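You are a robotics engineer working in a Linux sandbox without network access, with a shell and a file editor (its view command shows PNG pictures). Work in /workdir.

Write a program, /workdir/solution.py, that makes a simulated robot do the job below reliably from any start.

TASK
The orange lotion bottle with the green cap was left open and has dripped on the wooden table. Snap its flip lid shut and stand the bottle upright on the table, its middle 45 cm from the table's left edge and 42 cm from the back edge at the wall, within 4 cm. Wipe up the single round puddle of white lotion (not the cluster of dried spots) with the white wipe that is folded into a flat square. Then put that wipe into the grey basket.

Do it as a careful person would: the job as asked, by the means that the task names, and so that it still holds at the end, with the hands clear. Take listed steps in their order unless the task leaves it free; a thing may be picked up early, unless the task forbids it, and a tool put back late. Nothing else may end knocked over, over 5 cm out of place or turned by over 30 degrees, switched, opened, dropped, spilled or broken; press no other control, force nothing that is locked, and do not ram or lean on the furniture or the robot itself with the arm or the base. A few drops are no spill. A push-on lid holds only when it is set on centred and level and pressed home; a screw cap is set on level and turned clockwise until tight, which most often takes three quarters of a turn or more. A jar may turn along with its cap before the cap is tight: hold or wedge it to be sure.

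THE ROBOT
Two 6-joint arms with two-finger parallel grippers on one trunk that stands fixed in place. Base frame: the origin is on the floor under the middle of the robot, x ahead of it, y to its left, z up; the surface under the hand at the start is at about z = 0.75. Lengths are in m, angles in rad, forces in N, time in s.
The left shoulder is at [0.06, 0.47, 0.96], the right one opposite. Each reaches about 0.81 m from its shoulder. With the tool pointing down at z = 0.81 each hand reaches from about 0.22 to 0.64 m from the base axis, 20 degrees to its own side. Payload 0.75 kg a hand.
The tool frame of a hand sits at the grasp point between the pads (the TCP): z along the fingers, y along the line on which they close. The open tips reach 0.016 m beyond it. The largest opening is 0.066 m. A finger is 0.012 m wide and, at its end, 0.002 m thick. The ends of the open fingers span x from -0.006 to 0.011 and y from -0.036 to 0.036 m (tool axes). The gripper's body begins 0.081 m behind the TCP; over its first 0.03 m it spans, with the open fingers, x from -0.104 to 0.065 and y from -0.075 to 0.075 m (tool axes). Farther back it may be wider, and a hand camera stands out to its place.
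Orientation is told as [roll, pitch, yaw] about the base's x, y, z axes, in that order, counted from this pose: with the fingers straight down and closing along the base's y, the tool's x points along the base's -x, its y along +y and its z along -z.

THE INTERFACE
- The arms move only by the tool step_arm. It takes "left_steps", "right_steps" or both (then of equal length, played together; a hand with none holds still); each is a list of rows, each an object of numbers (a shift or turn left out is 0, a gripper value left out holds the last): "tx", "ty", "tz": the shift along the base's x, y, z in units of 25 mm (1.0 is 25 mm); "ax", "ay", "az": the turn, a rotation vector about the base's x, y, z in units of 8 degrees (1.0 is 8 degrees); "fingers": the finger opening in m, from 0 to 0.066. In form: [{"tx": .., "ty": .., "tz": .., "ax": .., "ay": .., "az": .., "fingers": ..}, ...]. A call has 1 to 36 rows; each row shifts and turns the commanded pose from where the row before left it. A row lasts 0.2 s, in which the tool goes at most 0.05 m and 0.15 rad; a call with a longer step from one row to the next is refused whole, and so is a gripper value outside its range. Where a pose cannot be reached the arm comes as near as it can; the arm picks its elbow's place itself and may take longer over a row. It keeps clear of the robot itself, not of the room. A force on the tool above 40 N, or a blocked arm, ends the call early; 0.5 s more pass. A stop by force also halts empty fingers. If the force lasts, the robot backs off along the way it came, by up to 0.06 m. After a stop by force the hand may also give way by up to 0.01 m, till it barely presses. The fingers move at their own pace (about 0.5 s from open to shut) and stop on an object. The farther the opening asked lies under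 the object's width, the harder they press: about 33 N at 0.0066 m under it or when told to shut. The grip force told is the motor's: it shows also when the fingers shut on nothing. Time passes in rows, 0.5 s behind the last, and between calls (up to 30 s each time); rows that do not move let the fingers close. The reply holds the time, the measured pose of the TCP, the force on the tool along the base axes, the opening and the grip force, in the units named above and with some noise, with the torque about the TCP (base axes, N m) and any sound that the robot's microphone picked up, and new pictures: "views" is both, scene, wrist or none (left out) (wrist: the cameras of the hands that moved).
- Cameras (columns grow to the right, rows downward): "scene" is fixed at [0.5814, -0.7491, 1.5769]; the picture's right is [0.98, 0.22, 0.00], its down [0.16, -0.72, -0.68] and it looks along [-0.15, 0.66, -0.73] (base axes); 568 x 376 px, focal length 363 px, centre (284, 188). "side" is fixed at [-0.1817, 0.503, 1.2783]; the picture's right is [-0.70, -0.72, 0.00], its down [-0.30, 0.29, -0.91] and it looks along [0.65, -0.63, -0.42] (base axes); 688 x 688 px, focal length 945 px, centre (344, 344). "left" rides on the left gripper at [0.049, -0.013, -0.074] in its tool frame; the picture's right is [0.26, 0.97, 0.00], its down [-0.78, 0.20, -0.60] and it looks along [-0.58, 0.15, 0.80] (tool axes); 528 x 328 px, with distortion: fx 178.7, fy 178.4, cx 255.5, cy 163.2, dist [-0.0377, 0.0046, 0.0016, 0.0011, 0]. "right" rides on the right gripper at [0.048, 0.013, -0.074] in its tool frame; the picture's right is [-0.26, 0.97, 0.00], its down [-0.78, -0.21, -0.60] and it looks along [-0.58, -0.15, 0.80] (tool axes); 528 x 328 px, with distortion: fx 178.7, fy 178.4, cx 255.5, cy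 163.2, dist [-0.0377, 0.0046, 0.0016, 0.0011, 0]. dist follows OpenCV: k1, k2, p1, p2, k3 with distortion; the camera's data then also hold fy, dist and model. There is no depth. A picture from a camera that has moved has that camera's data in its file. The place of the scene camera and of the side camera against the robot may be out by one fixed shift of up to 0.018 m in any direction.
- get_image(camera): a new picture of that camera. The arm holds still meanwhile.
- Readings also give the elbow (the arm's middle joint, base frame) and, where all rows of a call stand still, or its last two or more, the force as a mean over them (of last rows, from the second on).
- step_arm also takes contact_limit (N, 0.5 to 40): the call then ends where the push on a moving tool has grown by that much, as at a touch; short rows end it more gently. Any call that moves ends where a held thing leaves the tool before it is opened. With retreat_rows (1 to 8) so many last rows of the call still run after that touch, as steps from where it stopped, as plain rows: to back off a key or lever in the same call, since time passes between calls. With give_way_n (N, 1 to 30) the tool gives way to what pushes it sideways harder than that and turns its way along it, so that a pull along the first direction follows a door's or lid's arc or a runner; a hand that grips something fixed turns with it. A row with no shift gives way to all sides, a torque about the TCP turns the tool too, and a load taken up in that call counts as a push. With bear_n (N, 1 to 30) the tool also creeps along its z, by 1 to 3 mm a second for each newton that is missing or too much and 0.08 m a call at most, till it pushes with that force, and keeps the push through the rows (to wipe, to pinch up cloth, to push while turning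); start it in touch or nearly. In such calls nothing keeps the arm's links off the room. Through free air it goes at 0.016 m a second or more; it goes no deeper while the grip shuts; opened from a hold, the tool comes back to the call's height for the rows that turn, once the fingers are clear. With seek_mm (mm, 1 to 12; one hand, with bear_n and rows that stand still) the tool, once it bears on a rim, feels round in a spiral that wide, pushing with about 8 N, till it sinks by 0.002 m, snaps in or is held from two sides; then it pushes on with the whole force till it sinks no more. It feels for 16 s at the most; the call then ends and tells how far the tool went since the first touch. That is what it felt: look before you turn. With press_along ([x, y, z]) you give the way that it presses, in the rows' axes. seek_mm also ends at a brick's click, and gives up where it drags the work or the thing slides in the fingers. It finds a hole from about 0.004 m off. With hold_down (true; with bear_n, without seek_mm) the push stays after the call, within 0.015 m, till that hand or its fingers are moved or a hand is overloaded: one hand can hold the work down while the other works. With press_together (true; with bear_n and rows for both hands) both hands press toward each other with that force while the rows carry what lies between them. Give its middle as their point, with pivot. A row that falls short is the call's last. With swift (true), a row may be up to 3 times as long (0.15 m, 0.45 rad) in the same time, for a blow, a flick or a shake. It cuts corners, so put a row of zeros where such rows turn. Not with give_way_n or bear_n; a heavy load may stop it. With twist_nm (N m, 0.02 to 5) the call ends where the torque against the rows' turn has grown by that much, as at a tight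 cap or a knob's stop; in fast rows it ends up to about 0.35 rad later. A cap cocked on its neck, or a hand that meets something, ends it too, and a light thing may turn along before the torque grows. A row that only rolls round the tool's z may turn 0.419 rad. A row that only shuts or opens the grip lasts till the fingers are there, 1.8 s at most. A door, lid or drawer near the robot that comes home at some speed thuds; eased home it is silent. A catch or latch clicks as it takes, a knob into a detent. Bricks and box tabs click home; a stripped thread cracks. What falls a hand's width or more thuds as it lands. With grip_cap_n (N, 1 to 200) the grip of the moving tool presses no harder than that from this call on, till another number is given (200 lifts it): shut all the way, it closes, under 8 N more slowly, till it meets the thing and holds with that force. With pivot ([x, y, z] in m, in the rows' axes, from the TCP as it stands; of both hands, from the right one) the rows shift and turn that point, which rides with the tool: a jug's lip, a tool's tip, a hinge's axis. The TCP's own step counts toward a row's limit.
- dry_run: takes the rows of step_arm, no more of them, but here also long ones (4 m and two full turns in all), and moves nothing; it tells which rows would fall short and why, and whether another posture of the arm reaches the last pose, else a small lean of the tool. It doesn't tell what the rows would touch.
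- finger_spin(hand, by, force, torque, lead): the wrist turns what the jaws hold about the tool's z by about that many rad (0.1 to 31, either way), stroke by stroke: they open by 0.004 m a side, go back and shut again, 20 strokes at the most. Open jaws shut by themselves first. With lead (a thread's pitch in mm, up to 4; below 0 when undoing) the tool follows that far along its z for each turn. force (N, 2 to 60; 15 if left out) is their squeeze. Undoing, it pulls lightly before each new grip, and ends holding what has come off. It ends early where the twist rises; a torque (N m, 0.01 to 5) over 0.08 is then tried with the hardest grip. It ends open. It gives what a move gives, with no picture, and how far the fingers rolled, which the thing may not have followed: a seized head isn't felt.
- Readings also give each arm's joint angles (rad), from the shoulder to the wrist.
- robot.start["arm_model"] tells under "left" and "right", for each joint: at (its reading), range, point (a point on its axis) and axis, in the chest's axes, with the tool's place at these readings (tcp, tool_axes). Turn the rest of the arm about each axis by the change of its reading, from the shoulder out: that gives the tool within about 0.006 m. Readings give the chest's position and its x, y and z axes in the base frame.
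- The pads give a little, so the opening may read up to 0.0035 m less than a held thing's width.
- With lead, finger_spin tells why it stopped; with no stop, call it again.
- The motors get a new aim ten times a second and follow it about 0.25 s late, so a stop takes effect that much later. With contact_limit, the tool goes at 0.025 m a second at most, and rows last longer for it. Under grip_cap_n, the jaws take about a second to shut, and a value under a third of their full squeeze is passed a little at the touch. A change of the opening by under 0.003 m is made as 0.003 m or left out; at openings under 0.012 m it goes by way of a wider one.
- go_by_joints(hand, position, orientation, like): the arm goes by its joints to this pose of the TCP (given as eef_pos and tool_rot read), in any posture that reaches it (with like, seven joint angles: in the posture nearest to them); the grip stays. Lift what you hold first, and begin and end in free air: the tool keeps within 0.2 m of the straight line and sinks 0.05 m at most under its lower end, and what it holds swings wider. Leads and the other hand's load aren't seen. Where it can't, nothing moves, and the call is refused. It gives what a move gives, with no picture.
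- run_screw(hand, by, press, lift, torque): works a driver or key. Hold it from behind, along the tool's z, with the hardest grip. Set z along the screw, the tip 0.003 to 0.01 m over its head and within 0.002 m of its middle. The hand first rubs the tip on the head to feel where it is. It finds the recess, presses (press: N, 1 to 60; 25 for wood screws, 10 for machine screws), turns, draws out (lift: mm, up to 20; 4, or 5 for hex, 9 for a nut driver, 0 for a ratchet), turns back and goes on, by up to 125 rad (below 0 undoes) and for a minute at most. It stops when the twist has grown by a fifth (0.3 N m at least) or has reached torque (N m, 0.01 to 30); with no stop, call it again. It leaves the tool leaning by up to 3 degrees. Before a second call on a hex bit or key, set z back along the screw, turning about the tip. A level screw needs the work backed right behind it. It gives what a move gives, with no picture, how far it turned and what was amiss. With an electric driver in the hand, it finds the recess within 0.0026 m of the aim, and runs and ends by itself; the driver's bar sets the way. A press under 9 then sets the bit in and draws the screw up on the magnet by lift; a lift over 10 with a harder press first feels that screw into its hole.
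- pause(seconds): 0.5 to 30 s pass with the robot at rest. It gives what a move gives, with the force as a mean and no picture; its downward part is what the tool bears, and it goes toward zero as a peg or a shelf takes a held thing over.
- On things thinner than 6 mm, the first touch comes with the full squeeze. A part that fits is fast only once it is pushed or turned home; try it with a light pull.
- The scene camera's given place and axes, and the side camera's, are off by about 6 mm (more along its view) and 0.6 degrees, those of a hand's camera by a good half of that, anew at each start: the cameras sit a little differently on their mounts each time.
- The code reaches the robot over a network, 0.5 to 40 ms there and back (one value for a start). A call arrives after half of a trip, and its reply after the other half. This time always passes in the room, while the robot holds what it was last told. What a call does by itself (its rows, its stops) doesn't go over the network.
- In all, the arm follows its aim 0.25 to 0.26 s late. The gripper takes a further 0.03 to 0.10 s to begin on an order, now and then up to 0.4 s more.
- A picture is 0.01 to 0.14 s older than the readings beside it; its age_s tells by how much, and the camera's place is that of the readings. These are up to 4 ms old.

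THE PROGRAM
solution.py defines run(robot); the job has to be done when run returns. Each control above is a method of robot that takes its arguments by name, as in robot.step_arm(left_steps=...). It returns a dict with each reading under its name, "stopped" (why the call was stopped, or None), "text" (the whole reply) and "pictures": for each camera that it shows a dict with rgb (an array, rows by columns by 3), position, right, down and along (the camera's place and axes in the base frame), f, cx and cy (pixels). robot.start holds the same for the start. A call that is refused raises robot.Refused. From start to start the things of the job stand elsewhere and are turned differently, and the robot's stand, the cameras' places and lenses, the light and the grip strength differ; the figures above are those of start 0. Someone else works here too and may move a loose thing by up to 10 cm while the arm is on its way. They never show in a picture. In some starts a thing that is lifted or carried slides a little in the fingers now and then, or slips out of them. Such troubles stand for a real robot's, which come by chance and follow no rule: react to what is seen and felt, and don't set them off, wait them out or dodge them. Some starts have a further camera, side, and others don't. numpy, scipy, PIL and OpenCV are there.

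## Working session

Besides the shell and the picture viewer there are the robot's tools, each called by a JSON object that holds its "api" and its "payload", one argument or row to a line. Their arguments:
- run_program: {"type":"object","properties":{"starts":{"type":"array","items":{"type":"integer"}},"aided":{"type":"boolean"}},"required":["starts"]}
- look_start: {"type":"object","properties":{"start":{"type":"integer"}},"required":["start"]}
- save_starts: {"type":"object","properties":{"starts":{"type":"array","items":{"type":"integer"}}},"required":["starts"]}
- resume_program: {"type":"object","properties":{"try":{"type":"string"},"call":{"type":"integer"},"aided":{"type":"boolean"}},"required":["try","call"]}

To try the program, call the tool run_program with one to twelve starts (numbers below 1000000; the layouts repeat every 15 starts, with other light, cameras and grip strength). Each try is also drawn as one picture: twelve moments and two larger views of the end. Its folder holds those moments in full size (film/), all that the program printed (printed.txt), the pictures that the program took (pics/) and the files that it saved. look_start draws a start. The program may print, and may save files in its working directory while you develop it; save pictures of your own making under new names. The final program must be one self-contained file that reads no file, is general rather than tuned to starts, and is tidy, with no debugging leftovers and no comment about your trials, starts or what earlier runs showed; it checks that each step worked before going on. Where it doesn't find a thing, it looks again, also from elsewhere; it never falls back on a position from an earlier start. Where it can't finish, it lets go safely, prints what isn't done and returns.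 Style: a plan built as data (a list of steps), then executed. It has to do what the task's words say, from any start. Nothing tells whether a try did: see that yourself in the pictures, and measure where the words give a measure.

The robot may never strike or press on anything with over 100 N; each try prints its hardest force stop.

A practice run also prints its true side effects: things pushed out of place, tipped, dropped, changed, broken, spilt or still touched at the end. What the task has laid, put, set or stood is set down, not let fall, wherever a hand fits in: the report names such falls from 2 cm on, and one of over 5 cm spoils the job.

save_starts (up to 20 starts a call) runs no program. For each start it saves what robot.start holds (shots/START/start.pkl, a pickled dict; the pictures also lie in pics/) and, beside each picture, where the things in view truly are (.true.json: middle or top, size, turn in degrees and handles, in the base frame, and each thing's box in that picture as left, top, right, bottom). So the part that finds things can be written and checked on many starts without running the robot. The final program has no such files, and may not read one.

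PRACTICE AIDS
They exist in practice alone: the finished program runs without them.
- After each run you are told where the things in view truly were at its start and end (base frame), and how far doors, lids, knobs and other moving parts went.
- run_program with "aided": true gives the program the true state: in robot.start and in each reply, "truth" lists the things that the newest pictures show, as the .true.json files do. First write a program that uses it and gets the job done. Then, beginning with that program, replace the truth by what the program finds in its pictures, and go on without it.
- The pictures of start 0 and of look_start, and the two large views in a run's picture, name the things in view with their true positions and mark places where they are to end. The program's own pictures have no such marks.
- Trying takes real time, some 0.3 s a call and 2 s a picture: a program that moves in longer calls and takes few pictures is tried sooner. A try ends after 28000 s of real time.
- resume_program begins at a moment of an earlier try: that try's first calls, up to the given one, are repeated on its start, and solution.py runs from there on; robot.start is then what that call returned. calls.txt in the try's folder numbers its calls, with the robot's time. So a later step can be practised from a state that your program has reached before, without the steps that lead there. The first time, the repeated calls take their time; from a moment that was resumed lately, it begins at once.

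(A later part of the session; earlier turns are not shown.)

{"api": "run_program", "payload": {
  "starts": [9,16,8,13],
  "aided": true
}}

```text
start 9: the program ran to its end; ended at 70 s after 43 calls; force stops 0; side effects: none; picture: runs/006_start9/film.png
truly, at the start (base frame, m): hand lotion flip lid middle [0.425, 0.15, 0.891], turned to 100.0 degrees (shut 0.0, open 150.0); hand lotion bottle middle [0.414, 0.133, 0.809], turned -34.0 degrees; wooden table top [0.498, -0.13, 0.75], turned -90.0 degrees; folded wet wipe middle [0.339, -0.038, 0.752], its own corners [[0.306, 0.0, 0.75], [0.305, 0.0, 0.75], [0.306, -0.001, 0.751], [0.307, 0.0, 0.751]], 27% lying open; plastic basket middle [0.565, -0.202, 0.788], turned -17.0 degrees; hand lotion cap middle [0.414, 0.133, 0.868], turned -34.0 degrees; crumpled wet wipe middle [0.478, -0.258, 0.762], its own corners [[0.422, -0.31, 0.779], [0.503, -0.301, 0.753], [0.539, -0.239, 0.771], [0.444, -0.221, 0.753]], 53% lying open; pack of wet wipes middle [0.602, -0.248, 0.759]; fresh wet wipe middle [0.601, -0.248, 0.76], its own corners [[0.561, -0.314, 0.76], [0.597, -0.325, 0.76], [0.64, -0.181, 0.76], [0.605, -0.171, 0.76]], 67% lying open; elbow rub flip lid middle [0.751, 0.171, 0.893], turned to -0.0 degrees (shut 0.0, open 150.0); night lotion flip lid middle [0.755, 0.249, 0.893], turned to -0.0 degrees (shut 0.0, open 150.0); elbow rub cap middle [0.751, 0.171, 0.88], turned -94.0 degrees; night lotion cap middle [0.755, 0.25, 0.88], turned -86.0 degrees
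truly, at the end (base frame, m): hand lotion flip lid middle [0.425, 0.15, 0.891], turned to 100.0 degrees (shut 0.0, open 150.0); hand lotion bottle middle [0.414, 0.133, 0.809], turned -34.0 degrees; wooden table top [0.498, -0.13, 0.75], turned -90.0 degrees; folded wet wipe middle [0.339, -0.038, 0.752], its own corners [[0.306, 0.0, 0.75], [0.305, 0.0, 0.75], [0.306, -0.001, 0.751], [0.307, 0.0, 0.751]], 27% lying open; plastic basket middle [0.565, -0.202, 0.788], turned -17.0 degrees; crumpled wet wipe middle [0.478, -0.258, 0.762], its own corners [[0.422, -0.31, 0.779], [0.503, -0.301, 0.753], [0.539, -0.239, 0.771], [0.444, -0.221, 0.753]], 53% lying open; fresh wet wipe middle [0.601, -0.248, 0.76], its own corners [[0.561, -0.314, 0.76], [0.597, -0.325, 0.76], [0.64, -0.181, 0.76], [0.605, -0.171, 0.76]], 67% lying open; pack of wet wipes middle [0.602, -0.248, 0.759]; hand lotion cap middle [0.414, 0.133, 0.868], turned -34.0 degrees; foot talc flip lid middle [0.774, 0.016, 0.862], turned to -0.0 degrees (shut 0.0, open 150.0); foot talc cap middle [0.774, 0.016, 0.849], turned -93.0 degrees; dish cloth middle [0.493, -0.592, 0.751], its own corners [[0.398, -0.493, 0.751], [0.393, -0.681, 0.751], [0.581, -0.688, 0.751], [0.587, -0.5, 0.751]], 100% lying open; spray bottle trigger middle [0.627, -0.646, 0.975], turned to -0.0 degrees (shut 0.0, open 20.0); aloe gel flip lid middle [0.78, -0.55, 0.893], turned to -0.0 degrees (shut 0.0, open 150.0); foot talc bottle middle [0.774, 0.016, 0.8], turned -93.0 degrees; aloe gel cap middle [0.78, -0.55, 0.88], turned -98.0 degrees
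truly, parts that move: hand lotion flip lid turns from 0 (shut) to 150 (open) degrees: 100 at the start, 100 to 100 on the way, 100 at the end; elbow rub flip lid turns from 0 (shut) to 150 (open) degrees: -0 at the start, -0 to -0 on the way, -0 at the end; night lotion flip lid turns from 0 (shut) to 150 (open) degrees: -0 at the start, -0 to -0 on the way, -0 at the end; spray bottle trigger turns from 0 (shut) to 20 (open) degrees: -0 at the start, -0 to -0 on the way, -0 at the end; foot talc flip lid turns from 0 (shut) to 150 (open) degrees: -0 at the start, -0 to -0 on the way, -0 at the end; aloe gel flip lid turns from 0 (shut) to 150 (open) degrees: -0 at the start, -0 to -0 on the way, -0 at the end
 -3.1] dq [-0.4  0.5  0.   0.2  0.1 -0.5] F [14.7, -7.1, 2.2] w 0.0659 0.1 []
26  left t=43.9 [0.3303 0.3013 0.9787] err [ 0.3  1.3 -1.3] dq [-0.3  0.4 -0.2  0.2  0.3 -0.3] F [13.7, -6.9, 2.7] w 0.0659 0.1 []
27 wait left t=45.4 [0.3295 0.3017 0.9782] err [-0.5  1.7 -1.8] dq [-0.3  0.3  0.1  0.1  0.3 -0.3] F [13.5, -7.9, 2.1] w 0.0659 0.0 []
28  left t=46.4 [0.3285 0.3148 0.9784] err [-1.5 -0.2 -1.6] dq [-0.1  0.3  0.   0.2  0.2 -0.1] F [12.8, -9.0, 3.0] w 0.0659 0.1 []
29  left t=47.3 [0.329  0.3298 0.9787] err [-1.  -0.2 -1.3] dq [-0.   0.3 -0.1  0.2  0.3 -0.1] F [12.8, -8.5, 2.9] w 0.0659 0.1 []
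30 wait left t=48.8 [0.3284 0.3307 0.9782] err [-1.6  0.7 -1.8] dq [-0.1  0.2  0.2  0.2  0.2 -0.1] F [13.5, -7.9, 3.1] w 0.0659 0.0 []
31  left t=49.7 [0.3253 0.32   0.9804] err [-4.7  5.   0.4] dq [-0.5 -1.1  1.2  0.3  0.1 -0.5] F [-8.7, 5.8, -5.4] w 0.0659 0.0 []
32  left t=50.6 [0.3259 0.3047 0.9829] err [-4.1  4.7  2.9] dq [-0.5 -1.5  1.2  0.3 -0.1 -0.5] F [-11.5, 8.6, -5.5] w 0.0659 0.0 []
33 wait left t=52.2 [0.3266 0.3041 0.9834] err [-3.4  4.1  3.4] dq [-0.4 -1.5  1.   0.3 -0.1 -0.5] F [-10.5, 7.3, -4.3] w 0.0659 0.2 []
34  left t=53.7 [0.3283 0.4    1.0452] err [-1.7  0.  -4.8] dq [-0.2  0.4  0.6  0.5  0.1 -0.3] F [-0.1, -0.6, -10.2] w 0.0659 0.1 []
35  right t=55.4 [ 0.295  -0.205   1.0049] err [-5.  -5.   4.9] dq [-0.2 -1.5  1.   0.4  0.4 -0.2] F [-7.7, -9.5, -4.1] w 0.0659 0.0 []
36  right t=56.8 [ 0.397  -0.2007  1.003 ] err [-3.  -0.7  3. ] dq [ 0.1 -0.9  0.7  0.3 -0.2  0. ] F [-13.8, -10.3, -6.9] w 0.0659 0.0 []
37  right t=58.3 [ 0.3186 -0.1024  1.0048] err [-1.4 -2.4  4.8] dq [-0.1 -1.   0.6  0.1 -0.1 -0.2] F [-11.2, -15.6, -6.8] w 0.0659 0.1 []
38  right t=60.2 [ 0.3177 -0.1012  1.0034] err [-2.3 -1.2  3.4] dq [-0.3 -0.6  0.2  1.   0.3 -0. ] F [-6.0, -7.2, -2.3] w 0.0659 0.1 []
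39  right t=62.2 [ 0.3193 -0.1014  0.8777] err [-0.7 -1.4  7.7] dq [-0.2 -1.6  0.9  0.4 -0.5 -0.4] F [1.9, 2.7, 5.7] w 0.0659 0.1 []
40  right t=64.5 [ 0.3171 -0.1026  0.8617] err [-2.9 -2.6 -8.3] dq [-0.4  1.1 -0.1  1.7  0.9 -1.6] F [9.3, 13.6, -3.1] w 0.0659 0.0 []
41  right t=66.0 [ 0.3481 -0.0523  0.9834] err [ -1.9  -2.3 -16.6] dq [-0.6  1.5  0.4  1.7  0.7 -1.7] F [0.0, 0.3, -8.7] w 0.0659 0.1 []
42  right t=67.6 [0.397  0.0468 0.9986] err [-3.  -3.2 -1.4] dq [-0.2 -0.   0.   0.3  1.5  0.1] F [-14.9, -15.6, -4.1] w 0.0659 0.1 []
43  right t=70.3 [ 0.4972 -0.2471  0.984 ] err [ -2.8   2.9 -16. ] dq [ 0.   1.5  0.5  1.2  0.  -1.1] F [-1.2, -0.7, -9.5] w 0.0659 0.0 []

start 16: the program ran to its end; ended at 72 s after 43 calls; force stops 0; side effects: none; picture: runs/006_start16/film.png
truly, at the start (base frame, m): hand lotion flip lid middle [0.367, 0.093, 0.891], turned to 100.0 degrees (shut 0.0, open 150.0); hand lotion bottle middle [0.38, 0.108, 0.809], turned 138.0 degrees; wooden table top [0.497, -0.13, 0.75], turned -90.0 degrees; folded wet wipe middle [0.339, -0.038, 0.752], its own corners [[0.306, 0.0, 0.75], [0.305, 0.0, 0.75], [0.306, -0.001, 0.751], [0.307, -0.001, 0.751]], 27% lying open; plastic basket middle [0.569, -0.287, 0.788], turned -13.0 degrees; hand lotion cap middle [0.38, 0.108, 0.868], turned 138.0 degrees
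truly, at the end (base frame, m): hand lotion flip lid middle [0.367, 0.093, 0.891], turned to 100.0 degrees (shut 0.0, open 150.0); hand lotion bottle middle [0.38, 0.108, 0.809], turned 138.0 degrees; wooden table top [0.497, -0.13, 0.75], turned -90.0 degrees; folded wet wipe middle [0.339, -0.038, 0.752], its own corners [[0.306, 0.0, 0.75], [0.305, 0.0, 0.75], [0.306, -0.001, 0.751], [0.307, -0.001, 0.751]], 27% lying open; plastic basket middle [0.569, -0.287, 0.788], turned -13.0 degrees; crumpled wet wipe middle [0.486, -0.349, 0.762], its own corners [[0.434, -0.405, 0.779], [0.515, -0.39, 0.753], [0.546, -0.326, 0.772], [0.449, -0.315, 0.753]], 54% lying open; pack of wet wipes middle [0.609, -0.33, 0.759]; fresh wet wipe middle [0.608, -0.33, 0.76], its own corners [[0.573, -0.399, 0.76], [0.61, -0.408, 0.76], [0.643, -0.261, 0.76], [0.606, -0.253, 0.76]], 66% lying open; hand lotion cap middle [0.38, 0.108, 0.868], turned 138.0 degrees; foot talc flip lid middle [0.774, 0.016, 0.862], turned to -0.0 degrees (shut 0.0, open 150.0); foot talc cap middle [0.775, 0.016, 0.849], turned -93.0 degrees; dish cloth middle [0.493, -0.592, 0.751], its own corners [[0.398, -0.493, 0.751], [0.393, -0.681, 0.751], [0.581, -0.688, 0.751], [0.587, -0.5, 0.751]], 100% lying open; spray bottle trigger middle [0.627, -0.646, 0.975], turned to -0.0 degrees (shut 0.0, open 20.0); aloe gel flip lid middle [0.779, -0.55, 0.893], turned to -0.0 degrees (shut 0.0, open 150.0); foot talc bottle middle [0.775, 0.016, 0.8], turned -93.0 degrees; aloe gel cap middle [0.78, -0.55, 0.88], turned -98.0 degrees
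truly, parts that move: hand lotion flip lid turns from 0 (shut) to 150 (open) degrees: 100 at the start, 100 to 100 on the way, 100 at the end; spray bottle trigger turns from 0 (shut) to 20 (open) degrees: -0 at the start, -0 to -0 on the way, -0 at the end; night lotion flip lid turns from 0 (shut) to 150 (open) degrees: -0 at the start, -0 to -0 on the way, -0 at the end; elbow rub flip lid turns from 0 (shut) to 150 (open) degrees: -0 at the start, -0 to -0 on the way, -0 at the end; foot talc flip lid turns from 0 (shut) to 150 (open) degrees: -0 at the start, -0 to -0 on the way, -0 at the end; aloe gel flip lid turns from 0 (shut) to 150 (open) degrees: -0 at the start, -0 to -0 on the way, -0 at the end
  0.3 -1.1] dq [-0.4  0.5 -0.3  0.7  0.4 -0.7] F [12.7, -7.1, 1.8] w 0.0659 0.0 []
26  left t=44.8 [0.3295 0.3016 0.9796] err [-0.5  1.6 -0.4] dq [-0.6  0.  -0.   0.8  0.5 -0.9] F [12.3, -6.5, 1.8] w 0.0659 0.0 []
27 wait left t=46.4 [0.329  0.3017 0.9794] err [-1.   1.7 -0.6] dq [-0.5  0.   0.   0.8  0.4 -0.8] F [12.3, -5.8, 2.0] w 0.0659 0.0 []
28  left t=47.3 [0.3287 0.3145 0.9802] err [-1.3 -0.5  0.2] dq [-0.2  0.2 -0.2  0.7  0.6 -0.3] F [11.0, -7.7, 2.5] w 0.0659 0.0 []
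29  left t=48.2 [0.3301 0.3299 0.9813] err [ 0.1 -0.1  1.3] dq [-0.3  0.2 -0.4  0.7  0.6 -0.5] F [12.9, -6.6, 1.2] w 0.0659 0.1 []
30 wait left t=49.8 [0.3299 0.3302 0.9813] err [-0.1  0.2  1.3] dq [-0.3  0.1 -0.4  0.7  0.6 -0.5] F [10.0, -7.0, 0.9] w 0.0659 0.0 []
31  left t=50.7 [0.3267 0.319  0.9841] err [-3.3  4.   4.1] dq [-0.7 -1.2  0.5  0.7  0.6 -0.9] F [-6.7, 6.1, -4.1] w 0.0659 0.0 []
32  left t=51.6 [0.327  0.3038 0.9855] err [-3.   3.8  5.5] dq [-0.7 -1.5  0.4  0.8  0.4 -1. ] F [-9.8, 6.1, -4.3] w 0.0659 0.1 []
33 wait left t=53.1 [0.3273 0.3034 0.9857] err [-2.7  3.4  5.7] dq [-0.6 -1.5  0.4  0.8  0.4 -1. ] F [-7.7, 6.6, -2.8] w 0.0659 0.0 []
34  left t=54.7 [0.3283 0.3996 1.0468] err [-1.7 -0.4 -3.2] dq [-0.4  0.4  0.1  0.8  0.4 -0.4] F [0.9, -1.2, -8.3] w 0.0659 0.0 []
35  right t=56.4 [ 0.2978 -0.205   1.0042] err [-2.2 -5.   4.2] dq [-0.4 -1.2  0.6  0.3  0.6 -0.2] F [-8.1, -9.9, -4.3] w 0.0659 0.0 []
36  right t=57.7 [ 0.3972 -0.2007  1.0033] err [-2.8 -0.7  3.3] dq [ 0.  -0.9  0.6  0.3 -0.   0.1] F [-12.4, -10.2, -5.7] w 0.0659 0.0 []
37  right t=59.3 [ 0.3191 -0.1033  1.0012] err [-0.9 -3.3  1.2] dq [-0.2 -1.1  1.3  0.1 -0.6 -0.1] F [-9.6, -14.4, -6.2] w 0.0659 0.1 []
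38  right t=61.3 [ 0.3176 -0.102   1.0025] err [-2.4 -2.   2.5] dq [-0.3 -0.7  0.7  1.   0.1 -0.2] F [-9.5, -12.9, -5.5] w 0.0659 0.1 []
39  right t=63.2 [ 0.3191 -0.1026  0.8775] err [-0.9 -2.6  7.5] dq [-0.3 -1.7  1.1  0.4 -0.4 -0.5] F [3.0, 1.3, 6.3] w 0.0659 0.1 []
40  right t=65.6 [ 0.3157 -0.1034  0.8606] err [-4.3 -3.4 -9.4] dq [-0.2  1.   0.1  1.1  0.9 -0.8] F [8.4, 14.5, -3.2] w 0.0659 0.1 []
41  right t=67.1 [ 0.3478 -0.0538  0.9833] err [ -2.2  -3.8 -16.7] dq [-0.6  1.2  0.8  1.7  0.7 -1.9] F [1.2, 0.8, -8.4] w 0.0659 0.1 []
42  right t=68.8 [0.3966 0.0453 0.9985] err [-3.4 -4.7 -1.5] dq [-0.4 -0.4  0.8  0.7  1.4 -0.3] F [-15.7, -14.7, -3.4] w 0.0659 0.1 []
43  right t=71.5 [ 0.4969 -0.2494  0.9855] err [ -3.1   0.6 -14.5] dq [-0.5  1.2  0.6  1.9  0.2 -1.9] F [-0.3, 0.7, -8.0] w 0.0659 0.0 []

start 8: the program ran to its end; ended at 73 s after 43 calls; force stops 0; side effects: none; picture: runs/006_start8/film.png
truly, at the start (base frame, m): hand lotion flip lid middle [0.482, 0.016, 0.891], turned to 100.0 degrees (shut 0.0, open 150.0); hand lotion bottle middle [0.494, 0.032, 0.809], turned 142.0 degrees; wooden table top [0.498, -0.18, 0.75], turned -90.0 degrees; folded wet wipe middle [0.339, -0.088, 0.752], its own corners [[0.306, -0.05, 0.75], [0.305, -0.05, 0.75], [0.306, -0.051, 0.751], [0.307, -0.05, 0.751]], 27% lying open; plastic basket middle [0.623, -0.259, 0.788], turned 77.0 degrees; hand lotion cap middle [0.494, 0.032, 0.868], turned 142.0 degrees; pack of wet wipes middle [0.666, -0.219, 0.759]; fresh wet wipe middle [0.666, -0.22, 0.76], its own corners [[0.735, -0.255, 0.76], [0.744, -0.219, 0.76], [0.597, -0.185, 0.76], [0.589, -0.222, 0.76]], 66% lying open
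truly, at the end (base frame, m): hand lotion flip lid middle [0.482, 0.016, 0.891], turned to 100.0 degrees (shut 0.0, open 150.0); hand lotion bottle middle [0.494, 0.032, 0.809], turned 142.0 degrees; wooden table top [0.498, -0.18, 0.75], turned -90.0 degrees; folded wet wipe middle [0.339, -0.088, 0.752], its own corners [[0.306, -0.05, 0.75], [0.305, -0.05, 0.75], [0.306, -0.051, 0.751], [0.307, -0.05, 0.751]], 27% lying open; plastic basket middle [0.623, -0.259, 0.788], turned 77.0 degrees; pack of wet wipes middle [0.666, -0.219, 0.759]; fresh wet wipe middle [0.666, -0.22, 0.76], its own corners [[0.735, -0.255, 0.76], [0.744, -0.219, 0.76], [0.597, -0.185, 0.76], [0.589, -0.222, 0.76]], 66% lying open; hand lotion cap middle [0.494, 0.032, 0.868], turned 142.0 degrees; crumpled wet wipe middle [0.685, -0.342, 0.762], its own corners [[0.74, -0.394, 0.779], [0.726, -0.314, 0.753], [0.662, -0.282, 0.771], [0.65, -0.379, 0.753]], 54% lying open; foot talc flip lid middle [0.774, -0.034, 0.862], turned to -0.0 degrees (shut 0.0, open 150.0); foot talc cap middle [0.774, -0.034, 0.849], turned -93.0 degrees; foot talc bottle middle [0.774, -0.034, 0.8], turned -93.0 degrees
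truly, parts that move: hand lotion flip lid turns from 0 (shut) to 150 (open) degrees: 100 at the start, 100 to 100 on the way, 100 at the end; night lotion flip lid turns from 0 (shut) to 150 (open) degrees: -0 at the start, -0 to -0 on the way, -0 at the end; elbow rub flip lid turns from 0 (shut) to 150 (open) degrees: -0 at the start, -0 to -0 on the way, -0 at the end; foot talc flip lid turns from 0 (shut) to 150 (open) degrees: -0 at the start, -0 to -0 on the way, -0 at the end
8  1.  -3.2] dq [ 0.3  1.3 -0.8 -1.   1.1  0.5] F [13.1, -7.0, 2.6] w 0.0659 0.0 []
26  left t=46.0 [0.3316 0.3007 0.9776] err [ 1.6  0.7 -2.4] dq [ 0.3  1.4 -1.1 -1.   1.3  0.5] F [13.6, -7.1, 2.8] w 0.0659 0.1 []
27 wait left t=47.6 [0.3312 0.3003 0.9774] err [ 1.2  0.3 -2.6] dq [ 0.4  1.4 -0.9 -1.   1.2  0.4] F [11.9, -6.8, 1.7] w 0.0659 0.0 []
28  left t=48.5 [0.3307 0.3151 0.9771] err [ 0.7  0.1 -2.9] dq [ 0.6  1.3 -0.8 -1.   1.1  0.6] F [12.0, -8.0, 3.2] w 0.0659 0.2 []
29  left t=49.5 [0.3307 0.3307 0.9776] err [ 0.7  0.7 -2.4] dq [ 0.4  1.1 -0.7 -1.   1.   0.6] F [11.3, -7.4, 3.3] w 0.0659 0.0 []
30 wait left t=51.1 [0.3305 0.3311 0.9774] err [ 0.5  1.1 -2.6] dq [ 0.4  1.  -0.6 -1.   1.   0.5] F [11.7, -6.8, 2.4] w 0.0659 0.1 []
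31  left t=52.0 [0.3279 0.3184 0.981 ] err [-2.1  3.4  1. ] dq [ 0.2 -0.2  0.1 -1.   0.9  0.4] F [-7.8, 5.5, -5.8] w 0.0659 0.0 []
32  left t=53.0 [0.3278 0.3035 0.9816] err [-2.2  3.5  1.6] dq [ 0.3 -0.4  0.1 -1.   0.8  0.3] F [-10.3, 7.2, -5.4] w 0.0659 0.1 []
33 wait left t=54.5 [0.328  0.3033 0.9819] err [-2.   3.3  1.9] dq [ 0.3 -0.4  0.  -1.   0.8  0.3] F [-8.0, 5.1, -3.3] w 0.0659 0.1 []
34  left t=56.0 [0.3286 0.3988 1.0461] err [-1.4 -1.2 -3.9] dq [ 1.1  0.8 -0.1 -0.9  0.6  0.9] F [0.5, -0.9, -8.0] w 0.0659 0.0 []
35  right t=57.8 [ 0.2967 -0.2049  1.0041] err [-3.3 -4.9  4.1] dq [-0.2 -1.3  0.8  0.1  0.4 -0.3] F [-7.8, -10.5, -3.4] w 0.0659 0.0 []
36  right t=59.2 [ 0.3944 -0.2022  1.002 ] err [-5.6 -2.2  2. ] dq [ 0.1 -1.4  1.7  0.1 -0.7  0.1] F [-11.0, -9.4, -5.9] w 0.0659 0.0 []
37  right t=60.7 [ 0.3223 -0.1018  1.0012] err [ 2.3 -1.8  1.2] dq [-0.4 -0.2  0.2 -0.  -0.2 -0.6] F [-10.4, -14.4, -5.6] w 0.0659 0.1 []
38  right t=62.7 [ 0.3201 -0.1005  0.9998] err [ 0.1 -0.5 -0.2] dq [-0.3 -0.2  0.3  0.6 -0.2 -0.2] F [3.6, 5.1, 2.2] w 0.0659 0.0 []
39  right t=64.6 [ 0.3205 -0.1004  0.8754] err [ 0.5 -0.4  5.4] dq [ 0.1 -0.9  0.2 -0.4 -0.2 -0.1] F [2.0, 1.5, 6.2] w 0.0659 0.0 []
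40  right t=67.0 [ 0.3171 -0.1032  0.8601] err [-2.9 -3.2 -9.9] dq [-0.4  1.   0.3  1.5  0.3 -1.5] F [8.3, 14.7, -3.6] w 0.0659 0.0 []
41  right t=68.6 [ 0.348  -0.0529  0.9818] err [ -2.   -2.9 -18.2] dq [-0.4  1.4  0.8  1.2  0.1 -1.2] F [-0.1, 1.7, -8.2] w 0.0659 0.1 []
42  right t=70.1 [0.3979 0.0498 0.9976] err [-2.1 -0.2 -2.4] dq [-0.1  0.5 -0.7  0.3  1.4  0.3] F [-14.0, -14.8, -3.0] w 0.0659 0.1 []
43  right t=72.9 [ 0.497  -0.2453  0.9839] err [ -3.    4.7 -16.1] dq [ 0.4  1.5  0.4  0.8 -0.2 -0.4] F [-0.4, 0.5, -7.4] w 0.0659 0.1 []

start 13: the program ran to its end; ended at 72 s after 43 calls; force stops 0; side effects: none; picture: runs/006_start13/film.png
truly, at the start (base frame, m): hand lotion flip lid middle [0.388, 0.203, 0.891], turned to 100.0 degrees (shut 0.0, open 150.0); hand lotion bottle middle [0.368, 0.2, 0.809], turned -82.0 degrees; wooden table top [0.497, -0.08, 0.75], turned -90.0 degrees; folded wet wipe middle [0.339, 0.012, 0.752], its own corners [[0.306, 0.05, 0.75], [0.305, 0.05, 0.75], [0.306, 0.049, 0.751], [0.307, 0.049, 0.751]], 27% lying open; plastic basket middle [0.687, -0.125, 0.788], turned 93.0 degrees; hand lotion cap middle [0.368, 0.2, 0.868], turned -82.0 degrees; pack of wet wipes middle [0.718, -0.075, 0.759]; fresh wet wipe middle [0.718, -0.076, 0.76], its own corners [[0.794, -0.091, 0.76], [0.792, -0.053, 0.76], [0.642, -0.061, 0.76], [0.644, -0.099, 0.76]], 66% lying open
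truly, at the end (base frame, m): hand lotion flip lid middle [0.388, 0.203, 0.891], turned to 100.0 degrees (shut 0.0, open 150.0); hand lotion bottle middle [0.368, 0.2, 0.809], turned -82.0 degrees; wooden table top [0.497, -0.08, 0.75], turned -90.0 degrees; folded wet wipe middle [0.339, 0.012, 0.752], its own corners [[0.306, 0.05, 0.75], [0.305, 0.05, 0.75], [0.306, 0.049, 0.751], [0.307, 0.049, 0.751]], 27% lying open; plastic basket middle [0.687, -0.125, 0.788], turned 93.0 degrees; hand lotion cap middle [0.368, 0.2, 0.868], turned -82.0 degrees; crumpled wet wipe middle [0.769, -0.189, 0.762], its own corners [[0.837, -0.224, 0.779], [0.801, -0.15, 0.753], [0.73, -0.136, 0.771], [0.746, -0.233, 0.753]], 54% lying open; pack of wet wipes middle [0.718, -0.075, 0.759]; fresh wet wipe middle [0.718, -0.076, 0.76], its own corners [[0.794, -0.091, 0.76], [0.792, -0.053, 0.76], [0.642, -0.061, 0.76], [0.644, -0.099, 0.76]], 66% lying open; spray bottle trigger middle [0.627, -0.596, 0.975], turned to -0.0 degrees (shut 0.0, open 20.0); dish cloth middle [0.493, -0.542, 0.751], its own corners [[0.398, -0.443, 0.751], [0.393, -0.631, 0.751], [0.581, -0.638, 0.751], [0.587, -0.45, 0.751]], 100% lying open; aloe gel flip lid middle [0.78, -0.5, 0.893], turned to -0.0 degrees (shut 0.0, open 150.0); aloe gel cap middle [0.78, -0.5, 0.88], turned -98.0 degrees; aloe gel bottle middle [0.78, -0.5, 0.815], turned -98.0 degrees; spray bottle middle [0.64, -0.63, 0.885], turned -70.0 degrees; foot talc flip lid middle [0.774, 0.066, 0.862], turned to -0.0 degrees (shut 0.0, open 150.0)
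truly, parts that move: hand lotion flip lid turns from 0 (shut) to 150 (open) degrees: 100 at the start, 100 to 100 on the way, 100 at the end; spray bottle trigger turns from 0 (shut) to 20 (open) degrees: -0 at the start, -0 to -0 on the way, -0 at the end; night lotion flip lid turns from 0 (shut) to 150 (open) degrees: -0 at the start, -0 to -0 on the way, -0 at the end; elbow rub flip lid turns from 0 (shut) to 150 (open) degrees: -0 at the start, -0 to -0 on the way, -0 at the end; foot talc flip lid turns from 0 (shut) to 150 (open) degrees: -0 at the start, -0 to -0 on the way, -0 at the end; aloe gel flip lid turns from 0 (shut) to 150 (open) degrees: -0 at the start, -0 to -0 on the way, -0 at the end
 0.9762] err [-0.4  1.9 -3.8] dq [-0.5  0.6  0.2  0.4  0.1 -0.9] F [12.5, -6.5, 2.2] w 0.066 0.0 []
26  left t=45.1 [0.3282 0.3021 0.9765] err [-1.8  2.1 -3.5] dq [-0.4  0.3  0.4  0.4  0.2 -0.7] F [11.9, -6.4, 2.3] w 0.066 0.0 []
27 wait left t=46.7 [0.3275 0.3022 0.9764] err [-2.5  2.2 -3.6] dq [-0.4  0.2  0.4  0.4  0.2 -0.7] F [12.2, -5.1, 1.5] w 0.066 0.0 []
28  left t=47.6 [0.327  0.3162 0.9766] err [-3.   1.2 -3.4] dq [-0.2  0.2  0.5  0.4  0.2 -0.4] F [11.0, -7.6, 2.3] w 0.066 0.0 []
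29  left t=48.5 [0.3285 0.331  0.9782] err [-1.5  1.  -1.8] dq [-0.3  0.2  0.1  0.4  0.3 -0.5] F [12.0, -6.7, 1.8] w 0.066 0.0 []
30 wait left t=50.1 [0.328  0.3314 0.9776] err [-2.   1.4 -2.4] dq [-0.3  0.2  0.3  0.4  0.2 -0.5] F [11.0, -6.8, 2.2] w 0.066 0.0 []
31  left t=51.0 [0.3259 0.3198 0.9809] err [-4.1  4.8  0.9] dq [-0.6 -1.1  1.   0.4  0.1 -1. ] F [-7.1, 5.3, -4.5] w 0.066 0.1 []
32  left t=51.9 [0.3256 0.3037 0.9831] err [-4.4  3.7  3.1] dq [-0.4 -1.4  0.9  0.4 -0.  -0.7] F [-9.3, 7.1, -5.2] w 0.066 0.0 []
33 wait left t=53.5 [0.3258 0.3033 0.9834] err [-4.2  3.3  3.4] dq [-0.4 -1.4  0.8  0.4  0.  -0.7] F [-8.1, 6.2, -3.4] w 0.066 0.0 []
34  left t=55.0 [0.3286 0.3993 1.0456] err [-1.4 -0.7 -4.4] dq [-0.1  0.6  0.3  0.5  0.2 -0.3] F [1.8, -0.8, -8.0] w 0.066 0.1 []
35  right t=56.7 [ 0.2975 -0.2041  1.0067] err [-2.5 -4.1  6.7] dq [-0.2 -1.5  0.5  0.1  0.4 -0.3] F [-7.1, -8.9, -3.6] w 0.066 0.0 []
36  right t=58.1 [ 0.3958 -0.2025  1.0057] err [-4.2 -2.5  5.7] dq [-0.1 -1.6  1.3  0.3 -0.4 -0.1] F [-11.6, -10.7, -4.8] w 0.066 0.0 []
37  right t=59.6 [ 0.3191 -0.1029  1.0063] err [-0.9 -2.9  6.3] dq [-0.1 -1.3  0.7  0.1 -0.3 -0.2] F [-9.8, -13.2, -5.7] w 0.066 0.1 []
38  right t=61.6 [ 0.3177 -0.1011  1.0062] err [-2.3 -1.1  6.2] dq [-0.1 -0.7 -0.2  0.6  0.7  0.2] F [-11.4, -13.9, -5.4] w 0.066 0.1 []
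39  right t=63.5 [ 0.3197 -0.1018  0.8815] err [-0.3 -1.8 11.5] dq [-0.1 -1.9  0.6 -0.   0.1 -0.5] F [1.7, 1.4, 5.3] w 0.066 0.1 []
40  right t=65.8 [ 0.3159 -0.1024  0.8635] err [-4.1 -2.4 -6.5] dq [-0.4  0.7 -0.   2.   1.1 -1.5] F [9.4, 13.9, -4.0] w 0.066 0.1 []
41  right t=67.4 [ 0.3474 -0.0519  0.9846] err [ -2.6  -1.9 -15.4] dq [-0.6  1.2  0.7  2.2  0.4 -1.8] F [0.4, 2.0, -7.8] w 0.066 0.2 []
42  right t=68.9 [0.3978 0.0469 1.0014] err [-2.2 -3.1  1.4] dq [-0.4 -0.2 -0.   0.7  1.6 -0.3] F [-14.5, -13.9, -3.1] w 0.066 0.0 []
43  right t=71.7 [ 0.4978 -0.2471  0.9893] err [ -2.2   2.9 -10.7] dq [-0.1  1.4 -0.3  1.6  0.8 -1.5] F [-0.8, 0.0, -7.8] w 0.066 0.1 []
```

```bash
cd /workdir; for r in $(ls -d runs/* | tail -4 | head -2); do echo $r; cat $r/printed.txt | cut -c1-200; done
```

```text
runs/006_start13
1  right t=2.8 [ 0.3015 -0.3457  1.0354] err [1.5 4.3 5.4] dq [ 0.3  0.4 -1.4  0.5  0.8  0.1] F [10.7, 6.6, 2.3] w 0.066 0.1 []
2  left t=4.3 [0.3305 0.3    1.0489] err [ 0.5  0.  -1.1] dq [-0.1  0.7 -0.6  0.1  0.7  0.1] F [11.4, -8.0, 5.3] w 0.066 0.0 []
3  left t=5.7 [0.4259 0.3015 1.0513] err [-4.1  1.5  1.3] dq [ 0.  -1.1  1.2  0.1 -0.4  0.2] F [-13.5, 6.3, -7.7] w 0.066 0.0 []
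4  left t=7.1 [0.4311 0.3988 1.0458] err [ 1.1 -1.2 -4.2] dq [ 0.   1.3 -0.8  0.3  0.9  0.1] F [15.8, -2.7, 5.9] w 0.066 0.0 []
5  left t=8.4 [0.3306 0.401  1.05  ] err [0.6 1.  0. ] dq [-0.5  0.5 -0.5  0.4  0.6 -0.5] F [11.9, -1.8, 5.0] w 0.066 0.1 []
6  left t=10.6 [0.5471 0.381  1.049 ] err [-2.9  1.  -1. ] dq [-0.2 -1.   1.8  0.4 -0.9  0.1] F [-21.1, 3.8, -9.8] w 0.066 0.1 []
7  left t=11.7 [0.6168 0.3802 1.0501] err [-3.2  0.2  0.1] dq [-0.3 -0.4  0.5  0.8  0.4 -0.3] F [6.2, -1.2, 7.0] w 0.066 0.1 []
8  left t=14.2 [0.4018 0.2029 0.99  ] err [  1.8   2.9 -10. ] dq [-0.6  1.2  0.2  0.6 -0.  -0.3] F [14.0, -10.9, 0.7] w 0.066 0.0 []
9  left t=16.2 [0.3981 0.2012 0.9903] err [-1.9  1.2 -9.7] dq [-0.3  1.7 -0.6  0.5  1.6  0. ] F [14.9, -11.0, 2.8] w 0.066 0.1 []
10  left t=20.7 [0.3975 0.2029 1.0001] err [-2.5  2.9  0.1] dq [ 0.1 -0.7  1.1 -0.4 -0.5 -0.2] F [-10.3, 11.1, -5.1] w 0.066 0.1 []
11  left t=24.0 [0.3992 0.1999 0.9912] err [-0.8 -0.1 -8.8] dq [-0.4  1.2 -0.3  1.2  0.9 -1.3] F [11.1, -9.8, 1.8] w 0.066 0.2 []
12  left t=25.4 [0.4459 0.1252 0.9778] err [-4.1  5.2 -2.2] dq [-0.7 -0.7  1.   3.1  0.9 -3.2] F [-10.4, 7.1, -0.2] w 0.066 0.1 []
13  left t=27.4 [0.5451 0.0512 0.976 ] err [-4.9  1.2 -4. ] dq [-0.1 -0.4  0.9  3.   0.5 -3.1] F [-14.6, 9.7, -0.4] w 0.066 0.0 []
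14  left t=29.6 [0.3993 0.2011 0.9713] err [-0.7  1.1 -8.7] dq [-0.3  1.5 -0.3 -0.1  1.1  0.6] F [13.2, -6.0, -3.5] w 0.066 0.0 []
15  left t=33.1 [0.3266 0.3035 0.9815] err [-3.4  3.5  1.5] dq [-0.5 -1.3  1.1  0.5 -0.5 -0.9] F [-10.3, 6.6, -6.2] w 0.066 0.0 []
16  left t=34.1 [0.3281 0.3022 0.9714] err [-1.9  2.2  6.4] dq [-0.4 -1.4  0.2  0.4  0.3 -0.9] F [1.2, -0.1, 6.2] w 0.066 0.0 []
17  left t=35.0 [0.328  0.3024 0.9561] err [-2.   2.4  6.1] dq [-0.4 -1.4  0.4  0.4  0.3 -0.9] F [1.1, -0.8, 7.1] w 0.066 0.1 []
18 wait left t=36.5 [0.3275 0.3025 0.9553] err [-2.5  2.5  5.3] dq [-0.4 -1.4  0.5  0.4  0.2 -0.9] F [1.2, -0.3, 6.2] w 0.066 0.1 []
19  left t=37.5 [0.325  0.3038 0.9602] err [-5.   3.8 -4.8] dq [-0.4 -0.4  1.4  0.4 -0.4 -0.7] F [-2.7, 2.3, -7.2] w 0.066 0.1 []
20  left t=38.4 [0.3256 0.3036 0.9722] err [-4.4  3.6 -7.8] dq [-0.4  0.2  1.3  0.4 -0.4 -0.7] F [1.1, -0.8, -9.5] w 0.066 0.0 []
21 wait left t=39.9 [0.3256 0.3034 0.9731] err [-4.4  3.4 -6.9] dq [-0.4  0.1  1.2  0.4 -0.3 -0.7] F [0.3, -0.2, -9.6] w 0.066 0.1 []
22  left t=40.9 [0.3395 0.3026 0.9827] err [-5.5  2.6  2.7] dq [-0.1 -1.5  1.2  0.4 -0.2 -0.3] F [-11.2, 6.3, -5.2] w 0.066 0.1 []
23  left t=41.8 [0.3551 0.3023 0.9816] err [-4.9  2.3  1.6] dq [-0.1 -1.3  1.2  0.4 -0.4 -0.4] F [-10.8, 5.9, -4.0] w 0.066 0.1 []
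24 wait left t=43.3 [0.3556 0.3021 0.9818] err [-4.4  2.1  1.8] dq [-0.1 -1.3  1.1  0.4 -0.3 -0.4] F [-9.6, 4.5, -4.4] w 0.066 0.0 []
25  left t=44.2 [0.3446 0.3019 0.9762] err [-0.4  1.9 -3.8] dq [-0.5  0.6  0.2  0.4  0.1 -0.9] F [12.5, -6.5, 2.2] w 0.066 0.0 []
26  left t=45.1 [0.3282 0.3021 0.9765] err [-1.8  2.1 -3.5] dq [-0.4  0.3  0.4  0.4  0.2 -0.7] F [11.9, -6.4, 2.3] w 0.066 0.0 []
27 wait left t=46.7 [0.3275 0.3022 0.9764] err [-2.5  2.2 -3.6] dq [-0.4  0.2  0.4  0.4  0.2 -0.7] F [12.2, -5.1, 1.5] w 0.066 0.0 []
28  left t=47.6 [0.327  0.3162 0.9766] err [-3.   1.2 -3.4] dq [-0.2  0.2  0.5  0.4  0.2 -0.4] F [11.0, -7.6, 2.3] w 0.066 0.0 []
29  left t=48.5 [0.3285 0.331  0.9782] err [-1.5  1.  -1.8] dq [-0.3  0.2  0.1  0.4  0.3 -0.5] F [12.0, -6.7, 1.8] w 0.066 0.0 []
30 wait left t=50.1 [0.328  0.3314 0.9776] err [-2.   1.4 -2.4] dq [-0.3  0.2  0.3  0.4  0.2 -0.5] F [11.0, -6.8, 2.2] w 0.066 0.0 []
31  left t=51.0 [0.3259 0.3198 0.9809] err [-4.1  4.8  0.9] dq [-0.6 -1.1  1.   0.4  0.1 -1. ] F [-7.1, 5.3, -4.5] w 0.066 0.1 []
32  left t=51.9 [0.3256 0.3037 0.9831] err [-4.4  3.7  3.1] dq [-0.4 -1.4  0.9  0.4 -0.  -0.7] F [-9.3, 7.1, -5.2] w 0.066 0.0 []
33 wait left t=53.5 [0.3258 0.3033 0.9834] err [-4.2  3.3  3.4] dq [-0.4 -1.4  0.8  0.4  0.  -0.7] F [-8.1, 6.2, -3.4] w 0.066 0.0 []
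34  left t=55.0 [0.3286 0.3993 1.0456] err [-1.4 -0.7 -4.4] dq [-0.1  0.6  0.3  0.5  0.2 -0.3] F [1.8, -0.8, -8.0] w 0.066 0.1 []
35  right t=56.7 [ 0.2975 -0.2041  1.0067] err [-2.5 -4.1  6.7] dq [-0.2 -1.5  0.5  0.1  0.4 -0.3] F [-7.1, -8.9, -3.6] w 0.066 0.0 []
36  right t=58.1 [ 0.3958 -0.2025  1.0057] err [-4.2 -2.5  5.7] dq [-0.1 -1.6  1.3  0.3 -0.4 -0.1] F [-11.6, -10.7, -4.8] w 0.066 0.0 []
37  right t=59.6 [ 0.3191 -0.1029  1.0063] err [-0.9 -2.9  6.3] dq [-0.1 -1.3  0.7  0.1 -0.3 -0.2] F [-9.8, -13.2, -5.7] w 0.066 0.1 []
38  right t=61.6 [ 0.3177 -0.1011  1.0062] err [-2.3 -1.1  6.2] dq [-0.1 -0.7 -0.2  0.6  0.7  0.2] F [-11.4, -13.9, -5.4] w 0.066 0.1 []
39  right t=63.5 [ 0.3197 -0.1018  0.8815] err [-0.3 -1.8 11.5] dq [-0.1 -1.9  0.6 -0.   0.1 -0.5] F [1.7, 1.4, 5.3] w 0.066 0.1 []
40  right t=65.8 [ 0.3159 -0.1024  0.8635] err [-4.1 -2.4 -6.5] dq [-0.4  0.7 -0.   2.   1.1 -1.5] F [9.4, 13.9, -4.0] w 0.066 0.1 []
41  right t=67.4 [ 0.3474 -0.0519  0.9846] err [ -2.6  -1.9 -15.4] dq [-0.6  1.2  0.7  2.2  0.4 -1.8] F [0.4, 2.0, -7.8] w 0.066 0.2 []
42  right t=68.9 [0.3978 0.0469 1.0014] err [-2.2 -3.1  1.4] dq [-0.4 -0.2 -0.   0.7  1.6 -0.3] F [-14.5, -13.9, -3.1] w 0.066 0.0 []
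43  right t=71.7 [ 0.4978 -0.2471  0.9893] err [ -2.2   2.9 -10.7] dq [-0.1  1.4 -0.3  1.6  0.8 -1.5] F [-0.8, 0.0, -7.8] w 0.066 0.1 []
runs/006_start16
1  right t=2.4 [ 0.2991 -0.3484  1.032 ] err [-0.9  1.6  2. ] dq [-0.   0.3 -0.7  0.4  1.  -0. ] F [10.7, 6.6, 5.5] w 0.0659 0.1 []
2  left t=4.3 [0.3319 0.2975 1.05  ] err [ 1.9 -2.5  0. ] dq [ 0.1  1.2 -1.4  0.3  1.1  0.2] F [11.3, -6.8, 5.9] w 0.0659 0.0 []
3  left t=5.8 [0.4276 0.3007 1.0524] err [-2.4  0.7  2.4] dq [-0.1 -0.6  0.4  0.5  0.1 -0. ] F [-14.5, 5.7, -7.8] w 0.0659 0.0 []
4  left t=7.1 [0.4318 0.3995 1.046 ] err [ 1.8 -0.5 -4. ] dq [-0.2  1.3 -1.   0.6  1.  -0.1] F [16.7, -3.7, 5.7] w 0.0659 0.0 []
5  left t=8.4 [0.334  0.4012 1.0522] err [4.  1.2 2.2] dq [-0.9  1.  -1.4  0.7  0.9 -0.8] F [11.2, -2.9, 4.5] w 0.0659 0.2 []
6  left t=10.6 [0.5478 0.3818 1.0516] err [-2.2  1.8  1.6] dq [-0.3 -0.5  0.6  0.7  0.1 -0. ] F [-22.6, 3.0, -10.8] w 0.0659 0.2 []
7  left t=11.7 [0.6189 0.38   1.0534] err [-1.1  0.   3.4] dq [-0.3  0.1 -0.9  1.3  1.  -0.4] F [0.8, -0.6, 4.0] w 0.0659 0.1 []
8  left t=14.2 [0.4029 0.2002 0.9927] err [ 2.9  0.2 -7.3] dq [-0.7  1.6 -1.   1.   0.8 -0.2] F [12.4, -9.9, 0.5] w 0.0659 0.1 []
9  left t=16.2 [0.4004 0.2005 0.9906] err [ 0.4  0.5 -9.4] dq [-0.4  2.3 -1.5  0.8  2.2 -0. ] F [14.9, -11.0, 3.1] w 0.0659 0.0 []
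10  left t=20.7 [0.3981 0.2024 1.0034] err [-1.9  2.4  3.4] dq [ 0.1 -0.9  0.7 -0.4 -0.1 -0.4] F [-8.2, 8.8, -4.2] w 0.0659 0.1 []
11  left t=24.0 [0.3992 0.1997 0.9947] err [-0.8 -0.3 -5.3] dq [-0.3  1.  -0.7  1.4  1.4 -1.2] F [11.8, -9.2, 2.6] w 0.0659 0.1 []
12  left t=25.5 [0.4471 0.1244 0.9804] err [-2.9  4.4  0.4] dq [-0.7 -0.6  0.3  3.4  1.4 -3.4] F [-9.4, 9.5, -0.6] w 0.0659 0.0 []
13  left t=27.1 [0.5467 0.052  0.9771] err [-3.3  2.  -2.9] dq [-0.4 -0.2  0.3  4.7  1.6 -4.8] F [-14.1, 9.7, 1.9] w 0.0659 0.1 []
14  left t=29.2 [0.401  0.1995 0.9745] err [ 1.  -0.5 -5.5] dq [-0.1  1.5 -1.1 -0.4  1.5  1.4] F [13.5, -5.8, -2.5] w 0.0659 0.0 []
15  left t=32.8 [0.3269 0.3024 0.9852] err [-3.1  2.4  5.2] dq [-0.4 -1.5  0.7  0.8  0.  -0.9] F [-10.0, 7.1, -4.8] w 0.0659 0.0 []
16  left t=33.7 [0.3286 0.3012 0.9739] err [-1.4  1.2  8.9] dq [-0.4 -1.5 -0.1  0.8  0.6 -0.8] F [1.1, 0.2, 5.6] w 0.0659 0.2 []
17  left t=34.6 [0.3284 0.3012 0.9591] err [-1.6  1.2  9.1] dq [-0.4 -1.6  0.   0.8  0.6 -0.8] F [0.2, -0.7, 5.9] w 0.0659 0.0 []
18 wait left t=36.2 [0.3284 0.3015 0.9584] err [-1.6  1.5  8.4] dq [-0.4 -1.6  0.1  0.8  0.5 -0.8] F [-0.2, -0.1, 5.9] w 0.0659 0.1 []
19  left t=37.1 [0.3265 0.3027 0.9642] err [-3.5  2.7 -0.8] dq [-0.4 -0.6  0.8  0.8 -0.  -0.8] F [-4.0, 2.1, -6.7] w 0.0659 0.1 []
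20  left t=38.0 [0.3276 0.3021 0.9761] err [-2.4  2.1 -3.9] dq [-0.5  0.2  0.5  0.8  0.1 -0.8] F [1.2, -0.9, -8.4] w 0.0659 0.0 []
21 wait left t=39.6 [0.3278 0.3021 0.9769] err [-2.2  2.1 -3.1] dq [-0.5  0.2  0.4  0.8  0.3 -0.8] F [1.2, -1.9, -9.1] w 0.0659 0.1 []
22  left t=40.5 [0.3411 0.3026 0.9845] err [-3.9  2.6  4.5] dq [-0.4 -1.5  0.8  0.7  0.1 -0.5] F [-11.2, 5.0, -4.5] w 0.0659 0.1 []
23  left t=41.4 [0.3557 0.3014 0.9844] err [-4.3  1.4  4.4] dq [-0.2 -1.4  0.7  0.7  0.1 -0.3] F [-11.5, 5.5, -4.3] w 0.0659 0.0 []
24 wait left t=43.0 [0.3565 0.3014 0.9843] err [-3.5  1.4  4.3] dq [-0.2 -1.2  0.6  0.7  0.1 -0.4] F [-10.4, 5.3, -4.3] w 0.0659 0.1 []
25  left t=43.9 [0.3456 0.3003 0.9789] err [ 0.6  0.3 -1.1] dq [-0.4  0.5 -0.3  0.7  0.4 -0.7] F [12.7, -7.1, 1.8] w 0.0659 0.0 []
26  left t=44.8 [0.3295 0.3016 0.9796] err [-0.5  1.6 -0.4] dq [-0.6  0.  -0.   0.8  0.5 -0.9] F [12.3, -6.5, 1.8] w 0.0659 0.0 []
27 wait left t=46.4 [0.329  0.3017 0.9794] err [-1.   1.7 -0.6] dq [-0.5  0.   0.   0.8  0.4 -0.8] F [12.3, -5.8, 2.0] w 0.0659 0.0 []
28  left t=47.3 [0.3287 0.3145 0.9802] err [-1.3 -0.5  0.2] dq [-0.2  0.2 -0.2  0.7  0.6 -0.3] F [11.0, -7.7, 2.5] w 0.0659 0.0 []
29  left t=48.2 [0.3301 0.3299 0.9813] err [ 0.1 -0.1  1.3] dq [-0.3  0.2 -0.4  0.7  0.6 -0.5] F [12.9, -6.6, 1.2] w 0.0659 0.1 []
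30 wait left t=49.8 [0.3299 0.3302 0.9813] err [-0.1  0.2  1.3] dq [-0.3  0.1 -0.4  0.7  0.6 -0.5] F [10.0, -7.0, 0.9] w 0.0659 0.0 []
31  left t=50.7 [0.3267 0.319  0.9841] err [-3.3  4.   4.1] dq [-0.7 -1.2  0.5  0.7  0.6 -0.9] F [-6.7, 6.1, -4.1] w 0.0659 0.0 []
32  left t=51.6 [0.327  0.3038 0.9855] err [-3.   3.8  5.5] dq [-0.7 -1.5  0.4  0.8  0.4 -1. ] F [-9.8, 6.1, -4.3] w 0.0659 0.1 []
33 wait left t=53.1 [0.3273 0.3034 0.9857] err [-2.7  3.4  5.7] dq [-0.6 -1.5  0.4  0.8  0.4 -1. ] F [-7.7, 6.6, -2.8] w 0.0659 0.0 []
34  left t=54.7 [0.3283 0.3996 1.0468] err [-1.7 -0.4 -3.2] dq [-0.4  0.4  0.1  0.8  0.4 -0.4] F [0.9, -1.2, -8.3] w 0.0659 0.0 []
35  right t=56.4 [ 0.2978 -0.205   1.0042] err [-2.2 -5.   4.2] dq [-0.4 -1.2  0.6  0.3  0.6 -0.2] F [-8.1, -9.9, -4.3] w 0.0659 0.0 []
36  right t=57.7 [ 0.3972 -0.2007  1.0033] err [-2.8 -0.7  3.3] dq [ 0.  -0.9  0.6  0.3 -0.   0.1] F [-12.4, -10.2, -5.7] w 0.0659 0.0 []
37  right t=59.3 [ 0.3191 -0.1033  1.0012] err [-0.9 -3.3  1.2] dq [-0.2 -1.1  1.3  0.1 -0.6 -0.1] F [-9.6, -14.4, -6.2] w 0.0659 0.1 []
38  right t=61.3 [ 0.3176 -0.102   1.0025] err [-2.4 -2.   2.5] dq [-0.3 -0.7  0.7  1.   0.1 -0.2] F [-9.5, -12.9, -5.5] w 0.0659 0.1 []
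39  right t=63.2 [ 0.3191 -0.1026  0.8775] err [-0.9 -2.6  7.5] dq [-0.3 -1.7  1.1  0.4 -0.4 -0.5] F [3.0, 1.3, 6.3] w 0.0659 0.1 []
40  right t=65.6 [ 0.3157 -0.1034  0.8606] err [-4.3 -3.4 -9.4] dq [-0.2  1.   0.1  1.1  0.9 -0.8] F [8.4, 14.5, -3.2] w 0.0659 0.1 []
41  right t=67.1 [ 0.3478 -0.0538  0.9833] err [ -2.2  -3.8 -16.7] dq [-0.6  1.2  0.8  1.7  0.7 -1.9] F [1.2, 0.8, -8.4] w 0.0659 0.1 []
42  right t=68.8 [0.3966 0.0453 0.9985] err [-3.4 -4.7 -1.5] dq [-0.4 -0.4  0.8  0.7  1.4 -0.3] F [-15.7, -14.7, -3.4] w 0.0659 0.1 []
43  right t=71.5 [ 0.4969 -0.2494  0.9855] err [ -3.1   0.6 -14.5] dq [-0.5  1.2  0.6  1.9  0.2 -1.9] F [-0.3, 0.7, -8.0] w 0.0659 0.0 []
```

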